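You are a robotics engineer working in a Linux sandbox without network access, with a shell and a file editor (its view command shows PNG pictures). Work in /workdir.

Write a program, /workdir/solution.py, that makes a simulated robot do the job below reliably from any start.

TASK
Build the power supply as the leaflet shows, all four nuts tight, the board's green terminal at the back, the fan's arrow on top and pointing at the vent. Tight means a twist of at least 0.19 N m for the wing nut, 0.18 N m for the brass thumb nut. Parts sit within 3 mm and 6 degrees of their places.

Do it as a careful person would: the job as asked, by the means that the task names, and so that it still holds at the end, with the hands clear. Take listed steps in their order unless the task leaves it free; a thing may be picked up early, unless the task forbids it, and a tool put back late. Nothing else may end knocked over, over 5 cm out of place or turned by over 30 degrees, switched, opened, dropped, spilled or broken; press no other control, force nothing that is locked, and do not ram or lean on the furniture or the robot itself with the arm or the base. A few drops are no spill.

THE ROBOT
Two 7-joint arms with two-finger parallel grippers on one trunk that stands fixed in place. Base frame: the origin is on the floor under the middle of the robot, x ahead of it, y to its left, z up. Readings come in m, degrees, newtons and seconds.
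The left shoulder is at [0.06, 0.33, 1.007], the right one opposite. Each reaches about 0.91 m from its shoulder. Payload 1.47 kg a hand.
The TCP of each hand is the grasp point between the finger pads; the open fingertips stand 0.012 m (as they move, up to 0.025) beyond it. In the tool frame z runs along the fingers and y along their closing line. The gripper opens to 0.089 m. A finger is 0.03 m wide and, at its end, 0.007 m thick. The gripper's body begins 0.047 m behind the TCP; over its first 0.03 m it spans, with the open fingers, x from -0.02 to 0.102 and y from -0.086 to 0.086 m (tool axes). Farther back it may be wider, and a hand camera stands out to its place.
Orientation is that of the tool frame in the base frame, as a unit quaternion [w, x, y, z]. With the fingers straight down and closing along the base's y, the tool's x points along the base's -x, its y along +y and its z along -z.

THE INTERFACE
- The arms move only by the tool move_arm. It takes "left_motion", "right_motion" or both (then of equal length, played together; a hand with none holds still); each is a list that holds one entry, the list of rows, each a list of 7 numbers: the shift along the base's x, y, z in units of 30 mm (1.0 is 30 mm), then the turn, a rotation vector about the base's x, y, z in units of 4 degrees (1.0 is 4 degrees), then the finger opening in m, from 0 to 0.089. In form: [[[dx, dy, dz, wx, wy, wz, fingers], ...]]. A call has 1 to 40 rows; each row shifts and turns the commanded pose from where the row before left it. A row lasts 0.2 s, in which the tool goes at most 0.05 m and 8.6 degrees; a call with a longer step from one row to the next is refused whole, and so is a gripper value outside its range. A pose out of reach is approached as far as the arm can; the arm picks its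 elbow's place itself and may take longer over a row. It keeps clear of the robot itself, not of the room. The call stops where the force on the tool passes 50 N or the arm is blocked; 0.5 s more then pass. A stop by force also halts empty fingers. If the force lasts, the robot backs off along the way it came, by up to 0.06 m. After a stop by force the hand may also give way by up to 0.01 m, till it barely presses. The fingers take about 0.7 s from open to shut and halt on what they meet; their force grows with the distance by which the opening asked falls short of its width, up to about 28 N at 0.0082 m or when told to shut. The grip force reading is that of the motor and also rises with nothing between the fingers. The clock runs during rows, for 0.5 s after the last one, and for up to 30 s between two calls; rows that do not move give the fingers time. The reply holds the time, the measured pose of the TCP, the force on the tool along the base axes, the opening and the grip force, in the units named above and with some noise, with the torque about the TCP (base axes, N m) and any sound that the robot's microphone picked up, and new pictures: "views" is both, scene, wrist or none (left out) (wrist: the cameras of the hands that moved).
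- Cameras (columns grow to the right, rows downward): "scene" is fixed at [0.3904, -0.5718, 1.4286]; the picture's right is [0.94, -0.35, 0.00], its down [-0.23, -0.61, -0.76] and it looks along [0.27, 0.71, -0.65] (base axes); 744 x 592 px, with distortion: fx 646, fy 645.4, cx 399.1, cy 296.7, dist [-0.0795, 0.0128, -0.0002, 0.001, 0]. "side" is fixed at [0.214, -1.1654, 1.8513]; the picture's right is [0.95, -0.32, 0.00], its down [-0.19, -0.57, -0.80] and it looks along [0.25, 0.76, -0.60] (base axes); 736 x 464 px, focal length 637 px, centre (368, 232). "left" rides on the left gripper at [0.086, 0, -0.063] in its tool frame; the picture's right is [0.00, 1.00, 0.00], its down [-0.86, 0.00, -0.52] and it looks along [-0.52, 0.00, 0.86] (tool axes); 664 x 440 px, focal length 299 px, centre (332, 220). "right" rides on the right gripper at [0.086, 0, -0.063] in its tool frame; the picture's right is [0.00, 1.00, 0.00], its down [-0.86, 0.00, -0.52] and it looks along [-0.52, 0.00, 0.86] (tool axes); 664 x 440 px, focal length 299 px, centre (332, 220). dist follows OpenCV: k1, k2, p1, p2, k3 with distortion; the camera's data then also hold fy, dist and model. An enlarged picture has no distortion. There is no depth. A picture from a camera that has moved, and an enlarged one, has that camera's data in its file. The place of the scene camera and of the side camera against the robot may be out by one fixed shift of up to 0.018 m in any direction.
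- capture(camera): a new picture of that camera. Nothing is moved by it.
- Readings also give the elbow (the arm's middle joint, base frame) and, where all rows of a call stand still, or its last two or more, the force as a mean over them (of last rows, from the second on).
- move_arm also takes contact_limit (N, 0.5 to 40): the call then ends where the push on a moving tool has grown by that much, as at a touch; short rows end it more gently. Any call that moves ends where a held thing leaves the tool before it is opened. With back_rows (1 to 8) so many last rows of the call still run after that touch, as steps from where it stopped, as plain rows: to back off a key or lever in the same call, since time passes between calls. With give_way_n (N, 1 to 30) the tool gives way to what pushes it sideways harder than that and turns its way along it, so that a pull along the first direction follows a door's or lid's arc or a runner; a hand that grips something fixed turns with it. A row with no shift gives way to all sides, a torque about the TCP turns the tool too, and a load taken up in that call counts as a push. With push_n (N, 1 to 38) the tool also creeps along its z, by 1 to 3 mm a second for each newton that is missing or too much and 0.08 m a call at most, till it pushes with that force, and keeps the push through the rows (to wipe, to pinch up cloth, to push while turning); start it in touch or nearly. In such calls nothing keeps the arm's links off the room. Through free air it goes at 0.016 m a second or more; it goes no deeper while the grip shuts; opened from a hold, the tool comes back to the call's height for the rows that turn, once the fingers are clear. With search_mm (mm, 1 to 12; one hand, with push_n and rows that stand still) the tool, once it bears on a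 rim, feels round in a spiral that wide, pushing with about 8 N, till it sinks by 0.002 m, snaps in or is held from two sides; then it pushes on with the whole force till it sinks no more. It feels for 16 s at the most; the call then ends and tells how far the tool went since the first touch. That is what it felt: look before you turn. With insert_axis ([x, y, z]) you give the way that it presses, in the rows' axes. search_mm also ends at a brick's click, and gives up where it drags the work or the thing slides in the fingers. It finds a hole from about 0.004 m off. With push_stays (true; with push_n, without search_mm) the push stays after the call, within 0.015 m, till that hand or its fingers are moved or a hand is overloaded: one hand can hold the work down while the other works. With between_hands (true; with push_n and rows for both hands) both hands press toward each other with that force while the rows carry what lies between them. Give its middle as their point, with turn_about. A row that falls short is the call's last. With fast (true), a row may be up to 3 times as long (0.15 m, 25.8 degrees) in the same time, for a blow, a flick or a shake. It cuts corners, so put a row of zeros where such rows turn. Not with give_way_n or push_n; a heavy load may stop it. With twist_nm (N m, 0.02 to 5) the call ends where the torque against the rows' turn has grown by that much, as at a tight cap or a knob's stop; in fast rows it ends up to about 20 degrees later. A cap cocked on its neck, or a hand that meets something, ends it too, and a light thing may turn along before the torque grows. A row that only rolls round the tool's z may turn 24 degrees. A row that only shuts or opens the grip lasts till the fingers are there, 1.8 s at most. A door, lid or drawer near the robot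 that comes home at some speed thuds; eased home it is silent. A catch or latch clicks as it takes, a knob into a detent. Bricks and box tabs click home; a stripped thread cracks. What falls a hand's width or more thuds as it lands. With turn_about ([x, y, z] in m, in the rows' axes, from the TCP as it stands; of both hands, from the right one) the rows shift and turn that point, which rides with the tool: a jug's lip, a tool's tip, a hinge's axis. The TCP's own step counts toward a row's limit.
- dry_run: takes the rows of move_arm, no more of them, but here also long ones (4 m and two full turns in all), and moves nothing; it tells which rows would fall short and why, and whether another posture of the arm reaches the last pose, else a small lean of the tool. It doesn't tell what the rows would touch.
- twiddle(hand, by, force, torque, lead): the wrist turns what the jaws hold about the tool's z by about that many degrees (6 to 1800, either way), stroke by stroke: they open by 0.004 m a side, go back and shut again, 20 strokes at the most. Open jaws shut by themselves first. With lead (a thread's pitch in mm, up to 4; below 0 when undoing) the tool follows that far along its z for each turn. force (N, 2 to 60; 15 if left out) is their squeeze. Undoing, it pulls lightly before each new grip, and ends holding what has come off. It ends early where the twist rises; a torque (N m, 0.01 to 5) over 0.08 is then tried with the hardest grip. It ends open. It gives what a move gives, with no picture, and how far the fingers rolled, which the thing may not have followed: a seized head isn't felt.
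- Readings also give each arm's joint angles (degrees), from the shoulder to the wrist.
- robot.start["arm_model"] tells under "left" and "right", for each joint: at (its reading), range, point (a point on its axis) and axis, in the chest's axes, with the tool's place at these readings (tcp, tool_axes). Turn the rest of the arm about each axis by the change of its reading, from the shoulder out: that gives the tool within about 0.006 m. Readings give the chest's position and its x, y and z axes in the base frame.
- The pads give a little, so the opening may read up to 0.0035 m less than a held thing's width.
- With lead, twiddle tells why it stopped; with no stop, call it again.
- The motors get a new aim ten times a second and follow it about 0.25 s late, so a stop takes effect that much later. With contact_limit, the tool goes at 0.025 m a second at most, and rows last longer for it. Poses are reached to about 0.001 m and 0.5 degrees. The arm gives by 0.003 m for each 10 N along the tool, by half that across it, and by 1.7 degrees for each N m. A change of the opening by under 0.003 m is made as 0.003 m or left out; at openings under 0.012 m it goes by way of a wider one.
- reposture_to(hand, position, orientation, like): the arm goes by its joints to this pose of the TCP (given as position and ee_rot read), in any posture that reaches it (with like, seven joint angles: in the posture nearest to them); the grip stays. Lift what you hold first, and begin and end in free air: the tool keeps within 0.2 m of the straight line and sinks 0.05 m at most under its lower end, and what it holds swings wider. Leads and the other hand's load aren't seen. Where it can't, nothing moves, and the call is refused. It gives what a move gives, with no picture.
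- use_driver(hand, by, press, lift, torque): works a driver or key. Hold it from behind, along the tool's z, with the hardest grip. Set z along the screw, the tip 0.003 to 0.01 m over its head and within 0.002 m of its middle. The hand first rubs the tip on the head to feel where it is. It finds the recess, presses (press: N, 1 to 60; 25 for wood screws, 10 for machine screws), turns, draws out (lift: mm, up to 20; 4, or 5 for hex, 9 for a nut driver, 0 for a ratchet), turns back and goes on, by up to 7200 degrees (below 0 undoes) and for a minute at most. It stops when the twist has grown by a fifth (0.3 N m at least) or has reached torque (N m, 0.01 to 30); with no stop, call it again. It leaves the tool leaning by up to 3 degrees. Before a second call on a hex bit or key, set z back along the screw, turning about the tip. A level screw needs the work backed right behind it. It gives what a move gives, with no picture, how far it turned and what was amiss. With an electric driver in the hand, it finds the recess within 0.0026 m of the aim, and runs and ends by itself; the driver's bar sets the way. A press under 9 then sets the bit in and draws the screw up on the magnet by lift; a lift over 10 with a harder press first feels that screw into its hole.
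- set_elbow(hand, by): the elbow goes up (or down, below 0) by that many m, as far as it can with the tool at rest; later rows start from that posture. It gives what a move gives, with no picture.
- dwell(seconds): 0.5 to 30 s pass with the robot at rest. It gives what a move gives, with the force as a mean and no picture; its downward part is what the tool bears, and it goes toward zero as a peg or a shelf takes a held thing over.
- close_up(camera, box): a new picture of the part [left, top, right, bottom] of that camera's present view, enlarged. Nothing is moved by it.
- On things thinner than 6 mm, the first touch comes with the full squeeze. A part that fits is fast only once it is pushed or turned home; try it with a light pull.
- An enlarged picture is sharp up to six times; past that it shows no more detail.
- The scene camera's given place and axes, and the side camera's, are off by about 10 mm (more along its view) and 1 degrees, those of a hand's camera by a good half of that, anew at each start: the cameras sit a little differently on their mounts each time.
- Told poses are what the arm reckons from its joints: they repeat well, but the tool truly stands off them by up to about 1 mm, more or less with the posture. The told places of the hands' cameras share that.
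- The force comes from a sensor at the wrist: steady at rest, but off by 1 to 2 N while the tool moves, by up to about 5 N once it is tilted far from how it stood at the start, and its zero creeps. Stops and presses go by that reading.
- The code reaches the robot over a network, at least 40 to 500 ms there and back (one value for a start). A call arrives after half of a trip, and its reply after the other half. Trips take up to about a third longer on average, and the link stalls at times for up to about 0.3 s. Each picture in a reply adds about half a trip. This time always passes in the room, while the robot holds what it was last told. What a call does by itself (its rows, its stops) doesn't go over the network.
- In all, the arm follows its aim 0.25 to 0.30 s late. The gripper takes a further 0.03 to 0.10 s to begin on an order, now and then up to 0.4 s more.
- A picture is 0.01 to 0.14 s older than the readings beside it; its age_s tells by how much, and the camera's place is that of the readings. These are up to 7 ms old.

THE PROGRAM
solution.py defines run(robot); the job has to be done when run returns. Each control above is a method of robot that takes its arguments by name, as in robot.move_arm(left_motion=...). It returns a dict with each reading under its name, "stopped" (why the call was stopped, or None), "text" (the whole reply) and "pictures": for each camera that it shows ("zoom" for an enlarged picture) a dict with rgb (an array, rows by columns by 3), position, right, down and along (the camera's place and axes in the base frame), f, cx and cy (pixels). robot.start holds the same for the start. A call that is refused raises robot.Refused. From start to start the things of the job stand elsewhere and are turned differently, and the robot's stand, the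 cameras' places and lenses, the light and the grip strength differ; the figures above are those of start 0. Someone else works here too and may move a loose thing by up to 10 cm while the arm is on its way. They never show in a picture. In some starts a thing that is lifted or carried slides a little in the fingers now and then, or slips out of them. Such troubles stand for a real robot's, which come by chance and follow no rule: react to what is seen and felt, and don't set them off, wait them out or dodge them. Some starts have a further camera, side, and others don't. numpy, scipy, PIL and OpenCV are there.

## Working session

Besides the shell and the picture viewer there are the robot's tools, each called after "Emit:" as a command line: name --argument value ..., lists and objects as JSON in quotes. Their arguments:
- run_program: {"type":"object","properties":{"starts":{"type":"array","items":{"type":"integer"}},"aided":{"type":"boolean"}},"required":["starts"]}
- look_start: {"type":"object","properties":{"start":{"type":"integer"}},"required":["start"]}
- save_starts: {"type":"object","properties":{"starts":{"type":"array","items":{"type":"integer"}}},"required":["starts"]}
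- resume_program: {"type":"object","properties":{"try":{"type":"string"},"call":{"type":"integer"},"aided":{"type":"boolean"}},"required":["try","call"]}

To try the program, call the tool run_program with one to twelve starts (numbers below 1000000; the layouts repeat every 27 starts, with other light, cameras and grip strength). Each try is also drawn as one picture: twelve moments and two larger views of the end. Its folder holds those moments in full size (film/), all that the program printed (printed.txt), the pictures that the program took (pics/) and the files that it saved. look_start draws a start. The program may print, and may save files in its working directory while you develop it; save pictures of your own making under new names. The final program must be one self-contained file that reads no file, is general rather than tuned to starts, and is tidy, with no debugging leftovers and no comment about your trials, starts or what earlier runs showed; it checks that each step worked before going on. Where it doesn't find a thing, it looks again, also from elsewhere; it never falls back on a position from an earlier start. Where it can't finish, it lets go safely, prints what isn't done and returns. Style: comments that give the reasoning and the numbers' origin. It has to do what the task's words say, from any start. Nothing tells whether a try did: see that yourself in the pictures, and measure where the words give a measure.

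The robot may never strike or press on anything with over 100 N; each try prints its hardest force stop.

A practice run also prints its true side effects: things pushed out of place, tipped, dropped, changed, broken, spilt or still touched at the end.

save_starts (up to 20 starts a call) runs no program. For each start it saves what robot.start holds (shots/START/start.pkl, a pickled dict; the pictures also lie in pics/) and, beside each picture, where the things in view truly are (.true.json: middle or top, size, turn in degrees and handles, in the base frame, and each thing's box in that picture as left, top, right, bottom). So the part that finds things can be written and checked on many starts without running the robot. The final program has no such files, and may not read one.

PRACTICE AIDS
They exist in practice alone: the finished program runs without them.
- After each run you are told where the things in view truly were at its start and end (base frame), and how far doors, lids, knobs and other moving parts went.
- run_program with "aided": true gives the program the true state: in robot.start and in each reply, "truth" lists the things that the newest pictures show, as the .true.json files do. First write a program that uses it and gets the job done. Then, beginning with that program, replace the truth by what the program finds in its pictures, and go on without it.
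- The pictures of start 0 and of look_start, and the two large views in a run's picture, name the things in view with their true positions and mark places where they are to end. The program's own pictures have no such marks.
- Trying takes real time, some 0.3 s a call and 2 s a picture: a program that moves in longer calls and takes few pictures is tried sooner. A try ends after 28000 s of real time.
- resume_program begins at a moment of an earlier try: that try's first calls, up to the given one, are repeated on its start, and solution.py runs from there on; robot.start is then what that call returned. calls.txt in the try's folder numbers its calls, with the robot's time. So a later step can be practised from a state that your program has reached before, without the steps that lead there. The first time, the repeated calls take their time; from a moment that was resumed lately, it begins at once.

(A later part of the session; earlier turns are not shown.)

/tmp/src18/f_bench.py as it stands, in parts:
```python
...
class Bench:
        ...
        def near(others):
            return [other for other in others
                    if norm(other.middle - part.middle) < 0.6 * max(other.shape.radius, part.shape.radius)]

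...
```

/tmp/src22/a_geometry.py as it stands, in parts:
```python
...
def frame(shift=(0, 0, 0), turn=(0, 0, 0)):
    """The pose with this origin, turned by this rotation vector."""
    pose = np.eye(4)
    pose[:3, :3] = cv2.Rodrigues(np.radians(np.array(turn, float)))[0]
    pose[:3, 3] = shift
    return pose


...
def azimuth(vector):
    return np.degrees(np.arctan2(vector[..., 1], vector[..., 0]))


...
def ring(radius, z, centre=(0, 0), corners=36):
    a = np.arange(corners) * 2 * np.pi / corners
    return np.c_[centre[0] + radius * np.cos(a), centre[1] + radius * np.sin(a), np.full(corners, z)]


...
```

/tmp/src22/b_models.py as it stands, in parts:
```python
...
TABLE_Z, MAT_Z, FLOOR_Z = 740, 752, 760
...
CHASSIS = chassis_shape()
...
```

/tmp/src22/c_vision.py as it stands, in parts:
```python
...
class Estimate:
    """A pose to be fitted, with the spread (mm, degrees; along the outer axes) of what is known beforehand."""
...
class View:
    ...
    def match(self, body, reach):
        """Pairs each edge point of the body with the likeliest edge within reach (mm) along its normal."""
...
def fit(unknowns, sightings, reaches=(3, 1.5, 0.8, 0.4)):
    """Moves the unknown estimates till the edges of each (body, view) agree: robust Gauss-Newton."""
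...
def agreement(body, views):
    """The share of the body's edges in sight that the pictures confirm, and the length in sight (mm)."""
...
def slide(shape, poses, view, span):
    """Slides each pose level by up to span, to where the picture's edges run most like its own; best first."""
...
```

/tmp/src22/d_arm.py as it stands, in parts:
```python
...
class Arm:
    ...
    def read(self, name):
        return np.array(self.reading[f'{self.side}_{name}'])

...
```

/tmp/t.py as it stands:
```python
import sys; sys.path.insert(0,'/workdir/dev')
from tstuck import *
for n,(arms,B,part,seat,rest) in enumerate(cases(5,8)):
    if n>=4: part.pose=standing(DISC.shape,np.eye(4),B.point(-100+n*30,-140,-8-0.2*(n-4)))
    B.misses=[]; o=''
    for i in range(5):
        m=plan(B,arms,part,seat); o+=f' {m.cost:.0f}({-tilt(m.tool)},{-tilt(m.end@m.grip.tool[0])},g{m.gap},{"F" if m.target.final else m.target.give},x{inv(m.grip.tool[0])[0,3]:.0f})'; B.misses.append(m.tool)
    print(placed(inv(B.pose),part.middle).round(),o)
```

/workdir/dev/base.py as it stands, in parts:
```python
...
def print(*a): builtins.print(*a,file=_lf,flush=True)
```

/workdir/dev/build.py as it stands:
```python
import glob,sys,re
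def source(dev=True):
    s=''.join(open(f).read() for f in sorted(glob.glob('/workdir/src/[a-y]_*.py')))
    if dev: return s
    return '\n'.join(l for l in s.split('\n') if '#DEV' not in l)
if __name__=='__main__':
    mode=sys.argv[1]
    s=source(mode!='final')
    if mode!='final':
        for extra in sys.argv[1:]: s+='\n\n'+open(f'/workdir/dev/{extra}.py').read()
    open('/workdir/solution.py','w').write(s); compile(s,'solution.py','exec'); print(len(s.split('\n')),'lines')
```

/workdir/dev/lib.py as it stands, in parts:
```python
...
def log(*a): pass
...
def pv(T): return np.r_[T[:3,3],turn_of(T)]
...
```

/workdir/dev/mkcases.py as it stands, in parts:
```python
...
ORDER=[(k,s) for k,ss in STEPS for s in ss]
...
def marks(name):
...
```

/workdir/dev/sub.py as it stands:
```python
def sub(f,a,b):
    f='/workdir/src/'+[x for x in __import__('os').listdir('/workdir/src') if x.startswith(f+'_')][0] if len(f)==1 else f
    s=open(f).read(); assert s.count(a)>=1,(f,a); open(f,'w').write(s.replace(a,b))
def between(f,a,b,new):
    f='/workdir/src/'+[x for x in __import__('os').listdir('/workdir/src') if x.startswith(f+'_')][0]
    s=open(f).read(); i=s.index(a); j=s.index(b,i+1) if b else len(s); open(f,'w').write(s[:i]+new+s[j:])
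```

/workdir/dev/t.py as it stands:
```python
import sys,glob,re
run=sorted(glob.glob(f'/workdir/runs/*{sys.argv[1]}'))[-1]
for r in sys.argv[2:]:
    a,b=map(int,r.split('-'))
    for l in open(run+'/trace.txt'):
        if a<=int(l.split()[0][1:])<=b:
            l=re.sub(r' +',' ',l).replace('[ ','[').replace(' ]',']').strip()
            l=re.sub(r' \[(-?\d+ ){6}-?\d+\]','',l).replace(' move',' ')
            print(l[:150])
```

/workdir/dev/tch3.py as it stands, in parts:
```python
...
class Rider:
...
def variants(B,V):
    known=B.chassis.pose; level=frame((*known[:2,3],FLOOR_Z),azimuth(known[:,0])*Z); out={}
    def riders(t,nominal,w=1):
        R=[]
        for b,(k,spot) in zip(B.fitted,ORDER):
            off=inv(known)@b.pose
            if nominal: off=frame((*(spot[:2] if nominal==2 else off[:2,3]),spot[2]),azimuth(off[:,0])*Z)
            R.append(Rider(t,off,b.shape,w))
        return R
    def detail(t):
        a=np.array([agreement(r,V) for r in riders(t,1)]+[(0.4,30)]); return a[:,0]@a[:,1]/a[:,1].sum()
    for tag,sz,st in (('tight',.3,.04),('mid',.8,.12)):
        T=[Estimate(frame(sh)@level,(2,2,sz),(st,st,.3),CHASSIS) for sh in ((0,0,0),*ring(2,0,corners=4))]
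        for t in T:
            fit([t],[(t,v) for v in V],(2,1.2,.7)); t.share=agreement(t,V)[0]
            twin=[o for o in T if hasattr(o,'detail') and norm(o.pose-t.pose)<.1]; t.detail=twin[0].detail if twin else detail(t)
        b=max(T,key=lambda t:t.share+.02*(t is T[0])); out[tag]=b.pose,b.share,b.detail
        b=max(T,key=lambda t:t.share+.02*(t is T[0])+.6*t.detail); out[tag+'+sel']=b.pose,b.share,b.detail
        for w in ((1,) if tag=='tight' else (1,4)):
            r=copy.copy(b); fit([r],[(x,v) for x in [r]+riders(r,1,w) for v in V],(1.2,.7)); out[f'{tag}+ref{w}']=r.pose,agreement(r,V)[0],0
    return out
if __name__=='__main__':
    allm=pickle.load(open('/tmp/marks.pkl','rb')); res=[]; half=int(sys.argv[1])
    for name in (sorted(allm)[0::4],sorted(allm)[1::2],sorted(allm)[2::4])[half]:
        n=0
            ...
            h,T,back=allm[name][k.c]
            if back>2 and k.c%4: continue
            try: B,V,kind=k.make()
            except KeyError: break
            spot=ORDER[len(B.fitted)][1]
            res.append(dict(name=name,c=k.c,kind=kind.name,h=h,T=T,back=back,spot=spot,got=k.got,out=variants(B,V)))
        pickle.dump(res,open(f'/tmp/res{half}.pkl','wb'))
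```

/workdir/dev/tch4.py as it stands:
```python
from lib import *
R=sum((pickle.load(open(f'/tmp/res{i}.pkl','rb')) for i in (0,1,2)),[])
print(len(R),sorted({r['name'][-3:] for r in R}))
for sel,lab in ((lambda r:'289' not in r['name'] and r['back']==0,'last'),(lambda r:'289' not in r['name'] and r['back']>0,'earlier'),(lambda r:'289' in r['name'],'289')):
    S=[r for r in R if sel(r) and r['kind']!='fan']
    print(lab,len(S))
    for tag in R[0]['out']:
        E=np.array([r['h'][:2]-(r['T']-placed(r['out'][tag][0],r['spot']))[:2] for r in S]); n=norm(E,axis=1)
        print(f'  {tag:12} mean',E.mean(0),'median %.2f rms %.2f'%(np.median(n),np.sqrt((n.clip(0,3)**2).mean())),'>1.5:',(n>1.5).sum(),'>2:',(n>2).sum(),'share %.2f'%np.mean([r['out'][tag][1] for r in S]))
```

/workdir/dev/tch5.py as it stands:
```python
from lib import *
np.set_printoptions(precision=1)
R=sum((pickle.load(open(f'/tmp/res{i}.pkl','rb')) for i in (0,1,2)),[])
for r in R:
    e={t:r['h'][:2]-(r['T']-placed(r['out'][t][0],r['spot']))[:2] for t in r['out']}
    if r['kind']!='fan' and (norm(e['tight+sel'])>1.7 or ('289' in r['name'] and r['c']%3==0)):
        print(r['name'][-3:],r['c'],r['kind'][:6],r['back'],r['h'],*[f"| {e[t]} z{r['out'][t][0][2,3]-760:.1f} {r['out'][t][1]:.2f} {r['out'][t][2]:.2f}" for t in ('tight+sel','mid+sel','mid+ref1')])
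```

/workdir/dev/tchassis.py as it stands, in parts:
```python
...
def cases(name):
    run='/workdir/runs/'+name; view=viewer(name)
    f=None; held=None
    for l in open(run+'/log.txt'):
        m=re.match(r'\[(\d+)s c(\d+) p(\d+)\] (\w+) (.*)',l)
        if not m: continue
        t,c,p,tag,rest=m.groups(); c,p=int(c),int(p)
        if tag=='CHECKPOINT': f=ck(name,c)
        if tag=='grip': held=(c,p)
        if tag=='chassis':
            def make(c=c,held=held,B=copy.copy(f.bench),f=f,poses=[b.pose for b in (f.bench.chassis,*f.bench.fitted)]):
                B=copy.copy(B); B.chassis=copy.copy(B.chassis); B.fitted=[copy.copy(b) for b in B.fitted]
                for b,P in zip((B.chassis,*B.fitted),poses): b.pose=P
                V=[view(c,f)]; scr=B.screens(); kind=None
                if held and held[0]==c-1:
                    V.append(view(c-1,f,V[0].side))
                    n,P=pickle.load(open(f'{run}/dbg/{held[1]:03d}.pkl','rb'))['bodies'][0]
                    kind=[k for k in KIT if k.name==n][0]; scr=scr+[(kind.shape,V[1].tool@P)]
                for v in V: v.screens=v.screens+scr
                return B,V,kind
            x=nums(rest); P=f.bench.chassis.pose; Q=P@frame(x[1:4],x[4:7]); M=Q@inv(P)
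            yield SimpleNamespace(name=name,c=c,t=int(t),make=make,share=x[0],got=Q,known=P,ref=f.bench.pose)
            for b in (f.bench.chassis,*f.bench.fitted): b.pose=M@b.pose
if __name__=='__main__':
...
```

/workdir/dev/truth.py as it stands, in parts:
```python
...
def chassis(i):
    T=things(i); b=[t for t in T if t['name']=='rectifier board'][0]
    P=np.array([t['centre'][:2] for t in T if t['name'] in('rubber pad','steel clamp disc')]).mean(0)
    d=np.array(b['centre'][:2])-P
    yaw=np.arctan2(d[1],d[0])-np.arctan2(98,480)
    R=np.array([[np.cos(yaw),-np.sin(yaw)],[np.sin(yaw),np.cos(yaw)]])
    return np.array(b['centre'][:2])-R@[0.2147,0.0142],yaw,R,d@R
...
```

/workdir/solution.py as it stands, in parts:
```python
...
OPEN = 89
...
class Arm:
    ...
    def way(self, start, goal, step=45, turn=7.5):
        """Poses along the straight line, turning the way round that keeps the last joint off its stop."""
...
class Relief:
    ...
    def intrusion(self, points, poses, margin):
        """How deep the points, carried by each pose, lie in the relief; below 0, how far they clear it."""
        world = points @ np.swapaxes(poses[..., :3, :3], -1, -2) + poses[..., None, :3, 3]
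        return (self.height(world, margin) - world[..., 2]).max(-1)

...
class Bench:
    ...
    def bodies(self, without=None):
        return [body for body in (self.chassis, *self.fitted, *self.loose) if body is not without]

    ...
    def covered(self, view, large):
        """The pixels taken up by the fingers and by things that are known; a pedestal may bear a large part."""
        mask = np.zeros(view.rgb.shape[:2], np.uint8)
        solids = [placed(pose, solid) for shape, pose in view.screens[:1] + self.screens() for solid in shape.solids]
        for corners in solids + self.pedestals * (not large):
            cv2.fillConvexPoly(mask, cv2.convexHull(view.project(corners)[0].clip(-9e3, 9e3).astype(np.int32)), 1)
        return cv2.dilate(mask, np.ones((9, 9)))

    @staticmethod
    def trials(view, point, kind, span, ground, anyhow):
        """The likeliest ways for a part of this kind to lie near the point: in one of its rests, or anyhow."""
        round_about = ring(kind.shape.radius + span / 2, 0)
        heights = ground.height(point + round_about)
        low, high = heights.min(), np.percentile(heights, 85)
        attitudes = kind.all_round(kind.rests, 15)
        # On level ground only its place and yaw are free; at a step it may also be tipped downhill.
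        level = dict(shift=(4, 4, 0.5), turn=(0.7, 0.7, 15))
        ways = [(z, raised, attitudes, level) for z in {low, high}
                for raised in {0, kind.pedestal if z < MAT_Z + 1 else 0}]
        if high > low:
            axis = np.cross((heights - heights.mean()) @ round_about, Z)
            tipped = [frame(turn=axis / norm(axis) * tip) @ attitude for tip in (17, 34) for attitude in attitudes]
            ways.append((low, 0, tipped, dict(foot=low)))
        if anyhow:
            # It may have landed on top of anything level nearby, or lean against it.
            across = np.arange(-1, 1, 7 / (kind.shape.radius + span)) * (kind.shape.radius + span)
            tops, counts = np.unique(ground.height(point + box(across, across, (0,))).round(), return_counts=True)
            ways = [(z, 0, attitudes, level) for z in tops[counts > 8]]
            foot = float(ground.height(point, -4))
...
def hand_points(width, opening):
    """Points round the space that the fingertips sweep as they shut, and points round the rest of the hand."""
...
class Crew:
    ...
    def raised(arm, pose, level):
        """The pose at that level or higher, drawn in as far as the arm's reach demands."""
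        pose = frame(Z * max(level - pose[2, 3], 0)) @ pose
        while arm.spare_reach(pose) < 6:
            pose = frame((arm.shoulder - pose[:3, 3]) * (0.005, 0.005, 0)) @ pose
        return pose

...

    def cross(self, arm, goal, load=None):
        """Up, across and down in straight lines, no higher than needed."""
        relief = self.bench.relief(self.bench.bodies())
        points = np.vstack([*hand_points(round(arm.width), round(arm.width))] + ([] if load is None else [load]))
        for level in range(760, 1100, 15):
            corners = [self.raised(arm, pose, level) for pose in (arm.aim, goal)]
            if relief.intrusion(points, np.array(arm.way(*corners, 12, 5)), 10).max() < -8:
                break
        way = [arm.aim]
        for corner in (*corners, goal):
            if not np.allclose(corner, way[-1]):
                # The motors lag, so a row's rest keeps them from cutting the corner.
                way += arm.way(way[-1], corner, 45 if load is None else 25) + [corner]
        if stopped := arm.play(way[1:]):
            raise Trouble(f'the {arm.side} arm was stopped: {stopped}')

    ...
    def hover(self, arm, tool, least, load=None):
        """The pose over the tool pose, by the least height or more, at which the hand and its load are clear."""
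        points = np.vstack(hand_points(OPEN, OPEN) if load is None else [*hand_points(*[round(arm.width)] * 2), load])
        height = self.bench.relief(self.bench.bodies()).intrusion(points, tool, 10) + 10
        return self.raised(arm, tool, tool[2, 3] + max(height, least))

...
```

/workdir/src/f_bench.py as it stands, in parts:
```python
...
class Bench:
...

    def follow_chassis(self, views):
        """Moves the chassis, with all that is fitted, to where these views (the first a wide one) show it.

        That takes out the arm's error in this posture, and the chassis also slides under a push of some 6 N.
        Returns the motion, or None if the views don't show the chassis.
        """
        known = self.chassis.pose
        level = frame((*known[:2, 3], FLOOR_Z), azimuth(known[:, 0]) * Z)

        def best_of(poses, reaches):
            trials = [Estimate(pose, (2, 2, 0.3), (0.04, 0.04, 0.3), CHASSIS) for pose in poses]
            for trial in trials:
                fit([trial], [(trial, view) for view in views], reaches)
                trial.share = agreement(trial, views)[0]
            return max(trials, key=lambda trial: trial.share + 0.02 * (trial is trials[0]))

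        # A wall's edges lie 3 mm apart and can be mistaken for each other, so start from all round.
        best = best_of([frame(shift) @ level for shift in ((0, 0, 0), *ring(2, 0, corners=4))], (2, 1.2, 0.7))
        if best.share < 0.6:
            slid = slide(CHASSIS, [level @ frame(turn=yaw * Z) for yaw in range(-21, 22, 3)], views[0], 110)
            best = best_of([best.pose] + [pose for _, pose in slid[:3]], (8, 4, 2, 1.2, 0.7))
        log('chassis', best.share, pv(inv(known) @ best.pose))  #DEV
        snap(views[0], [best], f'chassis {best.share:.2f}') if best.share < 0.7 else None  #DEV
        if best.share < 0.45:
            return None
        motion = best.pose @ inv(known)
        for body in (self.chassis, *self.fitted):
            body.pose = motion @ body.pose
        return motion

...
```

```bash
cd /workdir/dev; python - <<'E'
s=open('tchassis.py').read()
s=s.replace("            for b in (f.bench.chassis,*f.bench.fitted): b.pose=M@b.pose","            for b in (f.bench.chassis,*f.bench.fitted)*int(x[0]>=.45): b.pose=M@b.pose")
open('tchassis.py','w').write(s)
s=open('tch3.py').read()
i=s.index("    for tag,sz,st in"); j=s.index("    return out\nif")
s=s[:i]+'''    for tag,sz,st in (('mid',.8,.1),):
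        T=[Estimate(frame(sh)@level,(2,2,sz),(st,st,.3),CHASSIS) for z in (0,2,-2) for sh in ((0,0,0),*ring(2,0,corners=4))]
        for i,t in enumerate(T):
            t.pose=frame((0,2,-2)[i//5]*Z)@t.pose
            fit([t],[(t,v) for v in V],(2,1.2,.7)); t.share=agreement(t,V)[0]
            twin=[o for o in T if hasattr(o,'detail') and norm(o.pose-t.pose)<.1]; t.detail=twin[0].detail if twin else detail(t)
        for n in (5,15):
          for w in (.6,1.2):
            b=max(T[:n],key=lambda t:t.share+.02*(t is T[0])+w*t.detail); out[f'n{n}w{w}']=b.pose,b.share,b.detail
        r=copy.copy(b); fit([r],[(x,v) for x in [r]+riders(r,1,1) for v in V],(1.2,.7)); out['ref']=r.pose,agreement(r,V)[0],detail(r)
        T=[Estimate(frame(sh)@level,(2,2,sz),(st,st,.3),CHASSIS) for sh in ((0,0,0),*ring(2,0,corners=4))]
        for r in T:
            fit([r],[(x,v) for x in [r]+riders(r,1,1) for v in V],(2,1.2,.7)); r.share=agreement(r,V)[0]; r.detail=detail(r)
        b=max(T,key=lambda t:t.share+.02*(t is T[0])+t.detail); out['joint']=b.pose,b.share,b.detail
'''+s[j:]
s=s.replace("            if back>2 and k.c%4: continue\n","            if back>2 and k.c%4 or k.share>.8 and back==0 and k.c%5 or name=='022_start279': continue\n").replace("(sorted(allm)[0::4],sorted(allm)[1::2],sorted(allm)[2::4])[half]","sorted(allm)[half::2]").replace("out=variants(B,V)","out={'got':(k.got,k.share,0),**variants(B,V)}")
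open('tch3.py','w').write(s)
E
sed -i 's/for i in (0,1,2))/for i in (0,1))/' tch4.py tch5.py; sed -i "s/('tight+sel','mid+sel','mid+ref1')/('n5w1.2','n15w1.2','joint')/; s/norm(e\['tight+sel'\])>1.7/max(norm(e['n5w1.2']),norm(e['n15w1.2']),norm(e['joint']))>1.8/; s/%3==0/%30==0/" tch5.py; time (python tch3.py 0 & python tch3.py 1; wait); python tch4.py;  python tch5.py | sed 's/  */ /g'
```

```text
198 ['245', '246', '247', '248', '249', '250', '253', '255', '256', '259', '263', '268', '270', '271', '278', '281', '285', '287', '289', '291', '293', '294']
last 109
  got          mean [0.16 0.17] median 0.78 rms 1.00 >1.5: 10 >2: 5 share 0.80
  n5w0.6       mean [0.11 0.15] median 0.78 rms 0.94 >1.5: 8 >2: 2 share 0.80
  n5w1.2       mean [0.11 0.16] median 0.78 rms 0.94 >1.5: 8 >2: 2 share 0.80
  n15w0.6      mean [0.12 0.16] median 0.78 rms 0.94 >1.5: 8 >2: 2 share 0.80
  n15w1.2      mean [0.11 0.15] median 0.78 rms 0.94 >1.5: 7 >2: 2 share 0.79
  ref          mean [0.15 0.21] median 0.81 rms 0.99 >1.5: 9 >2: 2 share 0.78
  joint        mean [0.17 0.22] median 0.80 rms 1.02 >1.5: 10 >2: 4 share 0.78
earlier 36
  got          mean [ 0.36 -0.63] median 1.48 rms 1.82 >1.5: 18 >2: 13 share 0.76
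  n5w0.6       mean [-0.07 -0.9 ] median 1.05 rms 1.55 >1.5: 11 >2: 7 share 0.75
  n5w1.2       mean [-0.16 -0.79] median 1.05 rms 1.49 >1.5: 9 >2: 5 share 0.73
  n15w0.6      mean [-0.14 -0.83] median 0.92 rms 1.45 >1.5: 9 >2: 5 share 0.77
  n15w1.2      mean [-0.28 -0.85] median 0.90 rms 1.46 >1.5: 9 >2: 5 share 0.75
  ref          mean [-0.24 -0.82] median 0.92 rms 1.42 >1.5: 9 >2: 5 share 0.74
  joint        mean [-0.13 -0.86] median 0.96 rms 1.47 >1.5: 9 >2: 5 share 0.72
289 47
  got          mean [0.41 0.35] median 1.54 rms 1.67 >1.5: 25 >2: 14 share 0.69
  n5w0.6       mean [0.1  0.21] median 1.11 rms 1.35 >1.5: 13 >2: 7 share 0.68
  n5w1.2       mean [0.05 0.19] median 1.09 rms 1.22 >1.5: 10 >2: 4 share 0.67
  n15w0.6      mean [-0.04  0.19] median 1.14 rms 1.23 >1.5: 13 >2: 2 share 0.82
  n15w1.2      mean [-0.07  0.15] median 1.07 rms 1.14 >1.5: 10 >2: 0 share 0.81
  ref          mean [-0.05  0.11] median 1.12 rms 1.18 >1.5: 10 >2: 0 share 0.80
  joint        mean [0.03 0.02] median 1.10 rms 1.29 >1.5: 12 >2: 3 share 0.68
247 299 thumb 2 [1.3 0.1 2.5] | [ 3.3 -1.5] z0.2 0.59 0.53 | [ 5.6 -1.2] z0.8 0.72 0.47 | [ 5.6 -1.1] z0.9 0.72 0.49
247 315 thumb 1 [ 0.1 -0. 0.4] | [ 2.3 -1.7] z0.5 0.65 0.56 | [ 2.3 -1.7] z0.5 0.65 0.56 | [ 2.8 -1.5] z0.3 0.44 0.82
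247 331 thumb 0 [ 0.8 -0. 0.9] | [1.1 0.8] z0.1 0.67 0.48 | [1.1 0.8] z0.1 0.67 0.48 | [3.2 1.6] z0.8 0.55 0.45
256 639 steel 0 [ 0.5 -0.8 0.7] | [ 1. -0.5] z0.2 0.71 0.53 | [ 1. -0.5] z0.2 0.71 0.53 | [ 2. -0.4] z0.2 0.58 0.70
268 535 transf 0 [-0.3 -0.2 1.8] | [0.1 1.7] z-0.7 0.93 0.66 | [0.1 1.7] z-0.7 0.93 0.66 | [0.1 1.9] z-0.8 0.93 0.72
289 700 thumb 0 [ 0.5 -0.4 -0.1] | [ 0.3 -0.2] z1.1 0.84 0.41 | [ 0.3 -0.2] z1.1 0.85 0.41 | [ 1.8 -0.2] z0.8 0.44 0.84
289 819 rubber 2 [-1.2 -1.2 -1.9] | [ 1.6 -1.5] z0.8 0.68 0.26 | [ 1.2 -1.1] z3.2 0.90 0.54 | [ 1.6 -2.3] z1.2 0.64 0.56
289 827 rubber 1 [-2. -0.5 -1.9] | [-1.4 -1.7] z1.0 0.62 0.38 | [ 0.6 -0.7] z3.3 0.92 0.54 | [ 1.1 -1.7] z1.2 0.64 0.54
289 835 rubber 0 [-1.1 -0.8 -2.1] | [ 1.7 -1.4] z0.7 0.67 0.29 | [ 1.2 -1. ] z3.3 0.92 0.53 | [ 1.7 -2. ] z1.1 0.65 0.53
289 884 rubber 3 [-1.2 -1.1 -1.3] | [1.3 0.1] z0.5 0.66 0.24 | [ 0.4 -1.8] z2.7 0.90 0.51 | [ 0.9 -1.6] z1.4 0.62 0.64
289 960 transf 0 [-0.9 -0.2 -0.9] | [-0.9 0.2] z1.1 0.90 0.49 | [-0.9 0.2] z1.1 0.90 0.49 | [-0.8 0.1] z1.1 0.89 0.51
289 1168 steel 15 [-2. -0.4 -2.7] | [-1.4 -0.8] z0.4 0.67 0.37 | [-1.7 0.5] z3.1 0.86 0.57 | [-1.9 0. ] z1.9 0.51 0.59
289 1260 steel 8 [-1.1 0.1 -3. ] | [-0.2 -0.9] z0.8 0.64 0.36 | [-0.4 0.5] z3.5 0.84 0.55 | [-0.4 -0.5] z2.1 0.57 0.49
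289 1432 steel 9 [-2.1 0.4 -3. ] | [-1.2 1.7] z1.3 0.63 0.42 | [-1.2 1.5] z2.9 0.80 0.59 | [-1.3 1.5] z2.7 0.73 0.59
289 1625 wing n 0 [-1.2 -1.1 -0.3] | [ 1.5 -1. ] z0.8 0.55 0.45 | [ 1.2 -0. ] z2.8 0.86 0.57 | [ 1.1 -0.5] z2.3 0.74 0.63
293 209 thumb 0 [0.9 0.9 1.1] | [1.2 1.3] z0.2 0.76 0.71 | [1.1 1.4] z-0.9 0.72 0.77 | [1.2 1.4] z-0.1 0.72 0.82
250 771 steel 1 [-0.4 0.6 -1.4] | [0.9 1.7] z1.4 0.71 0.37 | [-1.3 0.9] z1.6 0.71 0.59 | [-1.2 0.5] z-0.1 0.52 0.65
270 90 spacer 0 [-0.3 -0.3 -0.2] | [2.8 0.8] z1.6 0.66 0.40 | [2.8 0.7] z1.3 0.66 0.40 | [2.8 0.8] z1.6 0.66 0.40
281 184 spacer 3 [-1.5 2.9 -1. ] | [-0.2 1.7] z1.2 0.58 0.63 | [-0.2 1.7] z1.2 0.58 0.63 | [-0.2 1.8] z1.2 0.58 0.68
281 211 spacer 0 [-1.2 2.8 -1.2] | [-0.1 1.8] z1.0 0.55 0.66 | [-0.1 1.8] z1.0 0.55 0.66 | [-0.1 1.9] z1.2 0.57 0.71
287 228 thumb 5 [0.8 0.3 1.6] | [ -6.7 -14.9] z0.1 0.66 0.64 | [ -6.7 -14.9] z0.1 0.66 0.64 | [ -6.5 -15. ] z-0.4 0.63 0.75
287 270 thumb 2 [0.9 0.8 2. ] | [ -4.6 -14.1] z0.6 0.64 0.54 | [ -4.6 -14.1] z0.6 0.64 0.54 | [ -4.4 -13.9] z0.4 0.49 0.82
287 285 thumb 1 [0.6 1. 1.8] | [ -3. -10.1] z-1.1 0.33 0.29 | [ -3. -10.1] z-1.1 0.33 0.29 | [ -0.6 -13. ] z1.2 0.32 0.38
287 301 thumb 0 [0.7 0.7 2.4] | [-1.5 -2.2] z0.4 0.66 0.40 | [-1.5 -2.2] z0.4 0.66 0.40 | [-1.5 -1.9] z0.2 0.64 0.52
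294 535 rubber 0 [-0.3 0.4 0.3] | [1.3 1. ] z0.5 0.91 0.48 | [1.3 1. ] z0.5 0.91 0.48 | [1.3 1.6] z0.6 0.87 0.61
real	4m16.669s
user	7m8.966s
sys	0m4.716s
```

```bash
cd /workdir/dev; python - <<'E'
from sub import *
between('f','    def follow_chassis','        log(\'chassis\'','''    def fit_chassis(self, views, near):
        """The chassis as the views show it within a few millimetres of this pose."""
        level, trials = frame((*near[:2, 3], FLOOR_Z), azimuth(near[:, 0]) * Z), []
        # A wall's edges lie 3 mm apart and can be mistaken for each other, so start from all round.
        for rise, aside in itertools.product((0, 2, -2), (0, *ring(2, 0, corners=4))):
            trial = Estimate(level, (2, 2, 0.8), (0.1, 0.1, 0.3), CHASSIS)
            trial.pose = frame(rise * Z + aside) @ level
            fit([trial], [(trial, view) for view in views], (2, 1.2, 0.7))
            if any(norm(other.pose - trial.pose) < 0.15 for other in trials):
                continue
            # Its shadow can pass for a wall, so the bright edges of the studs and fitted parts have an equal vote.
            motion, votes = trial.pose @ inv(self.chassis.pose), np.array([12.0, 30.0])
            for body, view in itertools.product((self.chassis, *self.fitted), views):
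                if match := view.match(Estimate(motion @ body.pose, 0, 0, body.shape), 0.6):
                    weights = match.weights * ~match.black
                    votes += weights @ match.confirmed, weights.sum()
            trial.share = agreement(trial, views)[0]
            trial.merit = trial.share + 1.2 * votes[0] / votes[1] + 0.02 * (not trials)
            trial.detail = votes[0] / votes[1]  #DEV
            trials.append(trial)
        return max(trials, key=lambda trial: trial.merit)

    def follow_chassis(self, views):
        """Moves the chassis, with all that is fitted, to where these views (the first a wide one) show it.

        That takes out the arm's error in this posture, and the chassis also slides under a push of some 6 N.
        Returns the motion, or None if the views don't show the chassis.
        """
        known = self.chassis.pose
        best = self.fit_chassis(views, known)
        if best.share < 0.6:
            for _, pose in slide(CHASSIS, [known @ frame(turn=yaw * Z) for yaw in range(-21, 22, 3)], views[0], 110)[:3]:
                rough = Estimate(pose, (4, 4, 0.3), (0.04, 0.04, 1), CHASSIS)
                fit([rough], [(rough, view) for view in views], (8, 4, 2))
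                best = max(best, self.fit_chassis(views, rough.pose), key=lambda trial: trial.merit)
''')
sub('f',"log('chassis', best.share, pv(inv(known) @ best.pose))","log('chassis', best.share, pv(inv(known) @ best.pose), best.detail)")
E
cat > tch6.py <<'E'
from mkcases import *
allm=pickle.load(open('/tmp/marks.pkl','rb')); res=[]; half=int(sys.argv[1]); tt=0
import lib
last=[]
lib.log=lambda *a: last.append(a)
for name in sorted(allm)[half::2]:
    for k in cases(name):
        if k.c not in allm[name]: continue
        h,T,back=allm[name][k.c]
        if back>2 and k.c%4 or k.share>.8 and back==0 and k.c%5: continue
        try: B,V,kind=k.make()
        except KeyError: break
        spot=ORDER[len(B.fitted)][1]; t=time.process_time(); B.follow_chassis(V); tt+=time.process_time()-t
        res.append(dict(name=name,c=k.c,kind=kind.name,h=h,T=T,back=back,spot=spot,out={'got':(k.got,k.share,0),'new':(B.chassis.pose,last[-1][1],last[-1][3])}))
pickle.dump(res,open(f'/tmp/res{half}.pkl','wb')); print(tt/len(res))
E
sed -i "s/('n5w1.2','n15w1.2','joint')/('got','new')/; s/max(norm(e\['n5w1.2'\]),norm(e\['n15w1.2'\]),norm(e\['joint'\]))>1.8/norm(e['new'])>1.6/" tch5.py; time (python tch6.py 0 & python tch6.py 1; wait); python tch4.py;  python tch5.py | sed 's/  */ /g'
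```

```text
1.2356101612499997
1.4765677973333327
204 ['245', '246', '247', '248', '249', '250', '253', '255', '256', '259', '263', '268', '270', '271', '278', '279', '281', '285', '287', '289', '291', '293', '294']
last 113
  got          mean [0.14 0.16] median 0.78 rms 0.99 >1.5: 10 >2: 5 share 0.80
  new          mean [0.08 0.15] median 0.76 rms 0.90 >1.5: 7 >2: 1 share 0.80
earlier 38
  got          mean [ 0.95 -0.32] median 1.48 rms 1.84 >1.5: 19 >2: 14 share 0.77
  new          mean [ 0.32 -0.39] median 0.97 rms 1.50 >1.5: 10 >2: 6 share 0.77
289 47
  got          mean [0.41 0.35] median 1.54 rms 1.67 >1.5: 25 >2: 14 share 0.69
  new          mean [-0.16  0.2 ] median 1.11 rms 1.22 >1.5: 15 >2: 1 share 0.82
247 299 thumb 2 [1.3 0.1 2.5] | [ 5.6 -1.5] z0.1 0.71 0.00 | [ 3.3 -1.5] z0.2 0.59 0.58
247 315 thumb 1 [ 0.1 -0. 0.4] | [ 2.1 -1.8] z0.3 0.69 0.00 | [ 2.3 -1.7] z0.5 0.65 0.61
268 535 transf 0 [-0.3 -0.2 1.8] | [-0. 1.5] z-0.5 0.92 0.00 | [0.1 1.7] z-0.7 0.93 0.71
279 549 transf 2 [-0.3 -0.3 -3.1] | [24. 11.6] z0.5 0.87 0.00 | [24. 11.6] z0.6 0.87 0.56
289 168 spacer 1 [-0. 0.5 -2.5] | [ 1.1 -0.3] z2.0 0.77 0.00 | [1.7 0.1] z3.2 0.87 0.65
289 819 rubber 2 [-1.2 -1.2 -1.9] | [ 1.6 -1.5] z0.6 0.68 0.00 | [ 1.2 -1.2] z3.1 0.90 0.43
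289 884 rubber 3 [-1.2 -1.1 -1.3] | [1.2 0.3] z0.5 0.66 0.00 | [ 0.4 -1.8] z2.7 0.90 0.52
289 898 rubber 1 [-1.5 -0.8 -2.2] | [1. 0.1] z0.9 0.65 0.00 | [ 0.1 -1.8] z3.1 0.92 0.51
289 960 transf 0 [-0.9 -0.2 -0.9] | [-0.9 0.2] z1.1 0.90 0.00 | [-0.9 0.2] z1.1 0.90 0.57
289 1168 steel 15 [-2. -0.4 -2.7] | [-1.4 -0.7] z0.2 0.67 0.00 | [-1.7 0.5] z3.1 0.87 0.59
289 1260 steel 8 [-1.1 0.1 -3. ] | [-0.2 -0.8] z0.7 0.64 0.00 | [-0.4 0.5] z3.5 0.84 0.52
289 1404 steel 12 [-1.7 -0.1 -3. ] | [-0.8 0.8] z2.5 0.71 0.00 | [-1. 1.4] z3.4 0.83 0.56
289 1412 steel 11 [-1.5 -0. -3.5] | [-0.2 2. ] z0.7 0.63 0.00 | [-0.7 1.5] z3.5 0.87 0.60
289 1432 steel 9 [-2.1 0.4 -3. ] | [-0.8 2.4] z0.6 0.63 0.00 | [-1.4 1.9] z3.4 0.86 0.56
289 1472 steel 8 [-1.5 0.2 -2.5] | [-0.2 2.3] z0.4 0.65 0.00 | [-0.6 1.7] z3.0 0.84 0.65
289 1516 steel 3 [-1.6 0. -3.8] | [-0.4 2. ] z0.7 0.63 0.00 | [-0.9 1.4] z3.4 0.84 0.60
293 209 thumb 0 [0.9 0.9 1.1] | [1.2 1.4] z0.3 0.75 0.00 | [1.2 1.3] z0.2 0.76 0.78
281 184 spacer 3 [-1.5 2.9 -1. ] | [-0.1 1.7] z1.5 0.61 0.00 | [0. 1.6] z1.7 0.62 0.71
281 211 spacer 0 [-1.2 2.8 -1.2] | [0. 1.7] z1.7 0.63 0.00 | [0.1 1.7] z1.7 0.60 0.70
287 228 thumb 5 [0.8 0.3 1.6] | [ -4.3 -14.4] z0.1 0.69 0.00 | [ -6.6 -14.7] z0.2 0.66 0.74
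287 270 thumb 2 [0.9 0.8 2. ] | [ -2.4 -13.9] z0.3 0.73 0.00 | [ -4.6 -14.1] z0.6 0.64 0.62
287 285 thumb 1 [0.6 1. 1.8] | [-2.4 -5.5] z0.3 0.67 0.00 | [-2.3 -5.5] z0.2 0.65 0.64
287 301 thumb 0 [0.7 0.7 2.4] | [-1.5 -2.2] z0.2 0.66 0.00 | [-1.5 -2.2] z0.4 0.66 0.48
294 535 rubber 0 [-0.3 0.4 0.3] | [1.3 1. ] z0.5 0.91 0.00 | [1.3 1. ] z0.5 0.91 0.52
real	3m6.435s
user	4m49.720s
sys	0m2.989s
```

```bash
cd /workdir; python dev/t.py 022_start279 958-966; grep -E "c9(5[5-9]|6[0-9]) " runs/022_start279/log.txt | cut -c1-170; echo; python dev/t.py 022_start293 809-819; grep -E "c8(0[5-9]|1[0-9]) " runs/022_start293/log.txt | cut -c1-170; echo; python dev/t.py 022_start294 943-960; grep -E "c9([45][0-9]|[67][0-9]) " runs/022_start294/log.txt | cut -c1-170; grep -h -i "hardest" runs/022*/printed.txt
```

```text
c958 1736.2 r  4 [471.7 -131.2 817.] err [-0.1 -0.3 0.6] w88.8 g0.1 F [-0.2 0.5 -1.2] T [-0.07 -0.02 0.01]
c960 1740.6 r  4 [471.6 -130.4 817.1] err [-0.1 -0.4 0.7] w45.2 g0.2 F [-0.4 0.5 -0.9] T [-0.07 -0.04 0.01]
c961 1743.1 r  9 [471.7 -130.3 781.7] err [-0.1 -0.2 0.3] w45.2 g0.0 F [-0.1 0.5 -0.8] T [-0.06 0. 0.01]
c962 1745.0 r  6 [471.7 -130. 775.4] err [-0.1 0.1 -0.] w45.2 g0.1 F [0.1 0.3 -1.] T [-0.02 0.02 0.01]
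c963 1746.2 r  2 [471.3 -131.3 775.8] err [-0.5 -1.2 0.4] w0.0 g21.6 F [-0.3 0.1 -1.] T [-0.01 -0.03 0.01] stopped in row 2 (right hand): the force on
c965 1747.9 r  2 [471.7 -131.2 775.7] err [0.4 0.1 -0.1] w44.4 g0.1 F [-0.1 0.3 -1.4] T [-0.04 0.01 0.01]
c966 1749.2 r  3 [471.6 -131.4 796.2] err [0.3 -0.1 0.4] w44.4 g0.1 F [-0.1 0.7 -0.9] T [-0.1 0.01 0.01]
[1723s c955 p148] examine True wing nut 0.90 80.65 [  84.82 -174.78   -1.54] tilt 90.10 0 TRUE[ 0.3 -0.2  0. ] t90 y150.0
[1723s c955 p149] plan wing nut right 12.88 final False give 3 grip [34.87] [3.81] tilt 0 65 spare 263.39
[1736s c959 p149] examine True wing nut 0.83 73.41 [  84.   -174.57   -1.78] tilt 90.38 0 TRUE[ 0.3 -1.1  0.3] t90 y150.0
[1745s c962 p150] lower [-0.08  0.08 -0.03] [ 0.1  0.3 -1. ] None
[1746s c963 p150] take wing nut width 34.87 0.00 force [-0.3  0.1 -1. ]
[1752s c968 p151] TROUBLE the fingers missed the wing nut
[1752s c968 p151] plan wing nut right 24.85 final False give 7 grip [34.87] [6.02] tilt 30 -26 spare 151.88

c810 1394.7 r  2 [482.4 -6.7 818.9] err [-0.5 0.2 0.] w88.7 g0.2 F [0.3 -0.4 -0.6] T [0.04 0.05 0.]
c811 1396.6 r  4 [482.4 -6.8 818.9] err [-0.6 -0.1 0.] w45.6 g0.1 F [0.3 -0.6 -0.7] T [0.07 0.06 -0.01]
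c812 1399.1 r  9 [483.1 -6.8 783.7] err [0.2 0. -0.2] w45.6 g0.2 F [0.3 -0.5 -0.7] T [0.06 0.07 -0.01]
c813 1400.8 r  5 [482.9 -6.6 778.1] err [0. 0.3 0.2] w45.6 g0.1 F [0.1 -0.6 -0.6] T [0.08 0.03 0.]
c814 1402.1 r  2 [483.5 -6.4 778.9] err [0.6 0.5 1.] w36.0 g28.0 F [-1. -2.3 6.3] T [0.13 -0.03 -0.05]
c815 1402.8 r  4 [483.8 -6.7 782.7] err [0.9 0.1 -10.2] w12.2 g28.0 F [0.8 -1.4 2.3] T [0.01 0.03 0.] stopped in row 1 (right hand): the force on the 
c816 1407.0 r  17 [455.7 7. 786.4] err [-1. 0.1 -0.3] w12.2 g28.4 F [-0.8 -0.4 -1.2] T [-0.08 -0.16 0.1]
c818 1408.8 r  3 [455.7 7.1 785.7] err [-1. 0.2 -1.] w12.2 g28.2 F [-0.9 -0.5 -1.1] T [-0.07 -0.14 0.12]
c819 1410.2 r  3 [455.7 7.1 781.5] err [-1. 0.2 0.8] w12.2 g27.5 F [-0.5 -0.6 0.5] T [-0.09 -0.11 0.1] stopped in row 3 (right hand): the force on the
[1380s c805 p105] examine True wing nut 0.92 81.93 [ -44.43 -167.23   -1.79] tilt 118.38 0 TRUE[-0.3 -0.4  0.2] t118 y-121.0
[1380s c805 p106] plan wing nut right 21.81 final False give 7 grip [35.6] [3.41] tilt -13 70 spare 163.81
[1391s c809 p106] examine True wing nut 0.88 77.43 [ -44.47 -167.18   -1.72] tilt 118.42 0 TRUE[-0.4 -0.4  0.1] t118 y-121.0
[1391s c809 p107] plan wing nut right 20.33 final False give 7 grip [35.6] [3.41] tilt -13 70 spare 162.62
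[1401s c813 p107] lower [0.02 0.26 0.24] [ 0.1 -0.6 -0.6] None
[1402s c814 p107] take wing nut width 35.60 36.00 force [-1.  -2.3  6.3]
[1407s c817 p107] grip wing nut 7 0.34 0.10 [-4.35  0.02  7.96] [ 0.01 -0.18 -0.08]
[1410s c819 p108] lower [-1.02  0.17  6.79] [-0.5 -0.6  0.5] stopped in row 3 (

c944 1891.0 l  2 [736. 19.2 862.6] err [-0.2 -0.3 0.9] w88.7 g0.1 F [0.1 0.6 -0.4] T [-0.06 0.04 -0.01]
c945 1892.9 l  6 [735.6 18. 862.] err [-0.9 -0.2 0.3] w44.7 g0.0 F [0.3 0.7 -0.2] T [-0.09 0.07 -0.01]
c946 1894.8 l  6 [736. 18.2 838.8] err [-0.5 -0. 1.1] w44.7 g0.1 F [0.4 0.8 -0.1] T [-0.1 0.08 -0.02]
c947 1895.9 l  2 [735.9 18.2 837.6] err [-0.6 -0. -0.1] w44.7 g0.0 F [0.2 0.4 0.] T [-0.04 0.06 0.]
c948 1897.0 l  2 [736.8 18. 837.2] err [0.3 -0.2 -0.5] w44.7 g0.1 F [0.3 0.4 -0.4] T [-0.05 0.07 0.]
c949 1898.1 l  2 [736.8 17.9 837.4] err [0.3 -0.3 -0.3] w44.7 g0.1 F [0.2 0.5 -0.2] T [-0.06 0.05 0.]
c950 1899.8 l  5 [736.6 18.1 832.3] err [0.1 -0.1 0.6] w44.7 g0.0 F [0.1 0.7 -0.3] T [-0.08 0.04 -0.03]
c951 1901.3 l  2 [736.8 17.3 832.4] err [0.3 -0.9 0.7] w3.2 g23.2 F [1.3 -1.5 -0.3] T [-0.11 0. -0.04]
c952 1902.7 l  2 [736.5 18.9 832.] err [-0. 0.7 0.3] w12.8 g0.0 F [0.3 0.5 -0.3] T [-0.07 0.05 -0.01]
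c953 1903.8 l dwel 0 [736.5 18.8 832.] err w12.8 g0.0 F [0.3 0.8 -0.2] T [-0.1 0.06 -0.02]
c954 1905.0 l dwel 0 [736.5 18.8 832.] err w12.8 g0.0 F [0.4 0.5 -0.2] T [-0.06 0.08 -0.01]
c955 1906.3 l  2 [736.7 17.7 832.] err [0.2 -0.5 0.3] w3.2 g23.7 F [1.9 -1.4 -0.1] T [-0.15 0.02 -0.03]
c956 1907.4 l  2 [735.9 18.2 832.8] err [-0.3 -1.3 1.1] w3.2 g23.2 F [-5.1 1.4 1.9] T [0.02 0.05 -0.03] stopped in row 2 (left hand): the force on the
c957 1908.8 l  2 [735.9 19.5 832.6] err [-0.3 -0.4 0.9] w3.2 g23.5 F [-1.2 -0.9 1.7] T [-0.18 0.3 0.21]
c958 1909.9 l dwel 0 [735.9 19.5 832.5] err w3.2 g23.9 F [-2.6 -1.5 3.3] T [-0.09 0.29 0.14]
c959 1910.8 l  1 [735.9 19.7 832.5] err [-0.3 -0.4 0.8] w3.2 g23.8 F [-3.5 -1. 2.9] T [-0.12 0.06 0.2]
c960 1912.0 l dwel 0 [735.9 19.7 832.5] err w3.2 g23.4 F [-3.5 -1.1 3.2] T [-0.11 0.16 0.14]
[1885s c940 p130] seated wing nut 0.85 [ 0.06 -0.35  1.22] yaw -69.43 TRUE[-1.1 -0.5 -0.8] t0 y20.0
[1885s c940 p131] strokes left 30 -0.49 tilt 15 angle 0
[1888s c942 p131] chassis 0.92 [-0.48 -0.02 -0.11 -0.01 -0.01  0.04]
[1888s c943 p131] seated wing nut 0.68 [ 0.1  -0.75  0.43] yaw -69.62 TRUE[-1.1 -1.  -0.7] t0 y20.0
[1888s c943 p132] strokes left 30 -0.50 tilt 15 angle 0
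[1900s c950 p132] lower [ 0.1  -0.15  0.57] [ 0.1  0.7 -0.3] None
[1923s c970 p132] tighten wing nut grip 23.0 3.20 height -0.09 max 0.32 n 9 0 -4 21 20 25 26 30 29 32
[1929s c975 p132] chassis 0.92 [ 0.32 -0.49 -0.01  0.    0.01  0.09]
[1929s c976 p132] seated wing nut 0.68 [-0.09 -0.34 -0.35] yaw -100.35 TRUE[-0.6 -0.7 -0.7] t0 y-10.0
[1929s c976 p133] arrow [ 58.88  31.03   0.     0.     0.     0.   -61.5  -61.5 ] [ 710.87 -345.52  751.59    0.15    0.19   98.16]
[1929s c976 p133] plan fan right 3.48 final True give 18 grip [60.] [0.75] tilt 0 0 spare 65.61
```

```bash
cd /workdir; grep -h "the force on" runs/0{19,20,21,22}*/trace.txt | sed 's/.*the force on/the force on/' | sed 's/[0-9.]\+/N/g' | sort | uniq -c; grep -E "the force on the tool (passed|rose|reached|was)" runs/0{18,19,20,21,22}*/trace.txt | sed 's/\[.*stopped/ /' | grep -v "grew\|grown" | head -30; cat runs/022_start294/printed.txt
```

```text
      4 the force on the tool changed by as much as was asked; the
     71 the force on the tool changed by as much as was asked; the 
    270 the force on the tool changed by as much as was asked; the c
      3 the force on the tool passed its limit at N N (the reading
      2 the force on the tool passed its limit at N N (the readings
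runs/019_start193/trace.txt:c302 641.2 r move 2   in row 1 (right hand): the force on the tool passed its limit at 50 N (the reading
runs/022_start279/trace.txt:c963 1746.2 r move 2   in row 2 (right hand): the force on the tool passed its limit at 50 N (the reading
runs/022_start287/trace.txt:c293 580.2 l move 7   in row 5 (left hand): the force on the tool passed its limit at 50 N (the readings
runs/022_start293/trace.txt:c815 1402.8 r move 4   in row 1 (right hand): the force on the tool passed its limit at 50 N (the reading
runs/022_start294/trace.txt:c956 1907.4 l move 2   in row 2 (left hand): the force on the tool passed its limit at 50 N (the readings
A setback: the fingers missed the wing nut.
A setback: the wing nut slipped out of the fingers.
The power supply is built.
```

```bash
cd /workdir/dev; python - <<'E'
from sub import *
sub('h','''    def cross(self, arm, goal, load=None):
        """Up, across and down in straight lines, no higher than needed."""
        relief = self.bench.relief(self.bench.bodies())
        points = np.vstack([*hand_points(round(arm.width), round(arm.width))] + ([] if load is None else [load]))
        for level in range(760, 1100, 15):
            corners = [self.raised(arm, pose, level) for pose in (arm.aim, goal)]
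            if relief.intrusion(points, np.array(arm.way(*corners, 12, 5)), 10).max() < -8:
''','''    @staticmethod
    def outline(opening, load):
        """Points round the hand and its load, and the room to leave under them; a load may slide down by 13 mm."""
        points = hand_points(round(opening), round(opening))
        return (np.vstack(points), 8) if load is None else (np.vstack([*points, load]), 18)

    def cross(self, arm, goal, load=None):
        """Up, across and down in straight lines, no higher than needed."""
        relief, (points, room) = self.bench.relief(self.bench.bodies()), self.outline(arm.width, load)
        for level in range(760, 1100, 15):
            corners = [self.raised(arm, pose, level) for pose in (arm.aim, goal)]
            if relief.intrusion(points, np.array(arm.way(*corners, 12, 5)), 10).max() < -room:
''')
sub('h','''        points = np.vstack(hand_points(OPEN, OPEN) if load is None else [*hand_points(*[round(arm.width)] * 2), load])
        height = self.bench.relief(self.bench.bodies()).intrusion(points, tool, 10) + 10
''','''        points, room = self.outline(OPEN if load is None else arm.width, load)
        height = self.bench.relief(self.bench.bodies()).intrusion(points, tool, 10) + room + 2
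''')
sub('f','''            for _, pose in slide(CHASSIS, [known @ frame(turn=yaw * Z) for yaw in range(-21, 22, 3)], views[0], 110)[:3]:
''','''            poses = [known @ frame(turn=yaw * Z) for yaw in range(-21, 22, 3)]
            for _, pose in slide(CHASSIS, poses, views[0], 110)[:3]:
''')
E
cd /workdir; python dev/build.py final; awk 'length>120' solution.py; python -m pyflakes solution.py 2>&1 | head; python dev/build.py debug stage1 b16
```

```text
1994 lines
python3.13: No module named pyflakes
2119 lines
```

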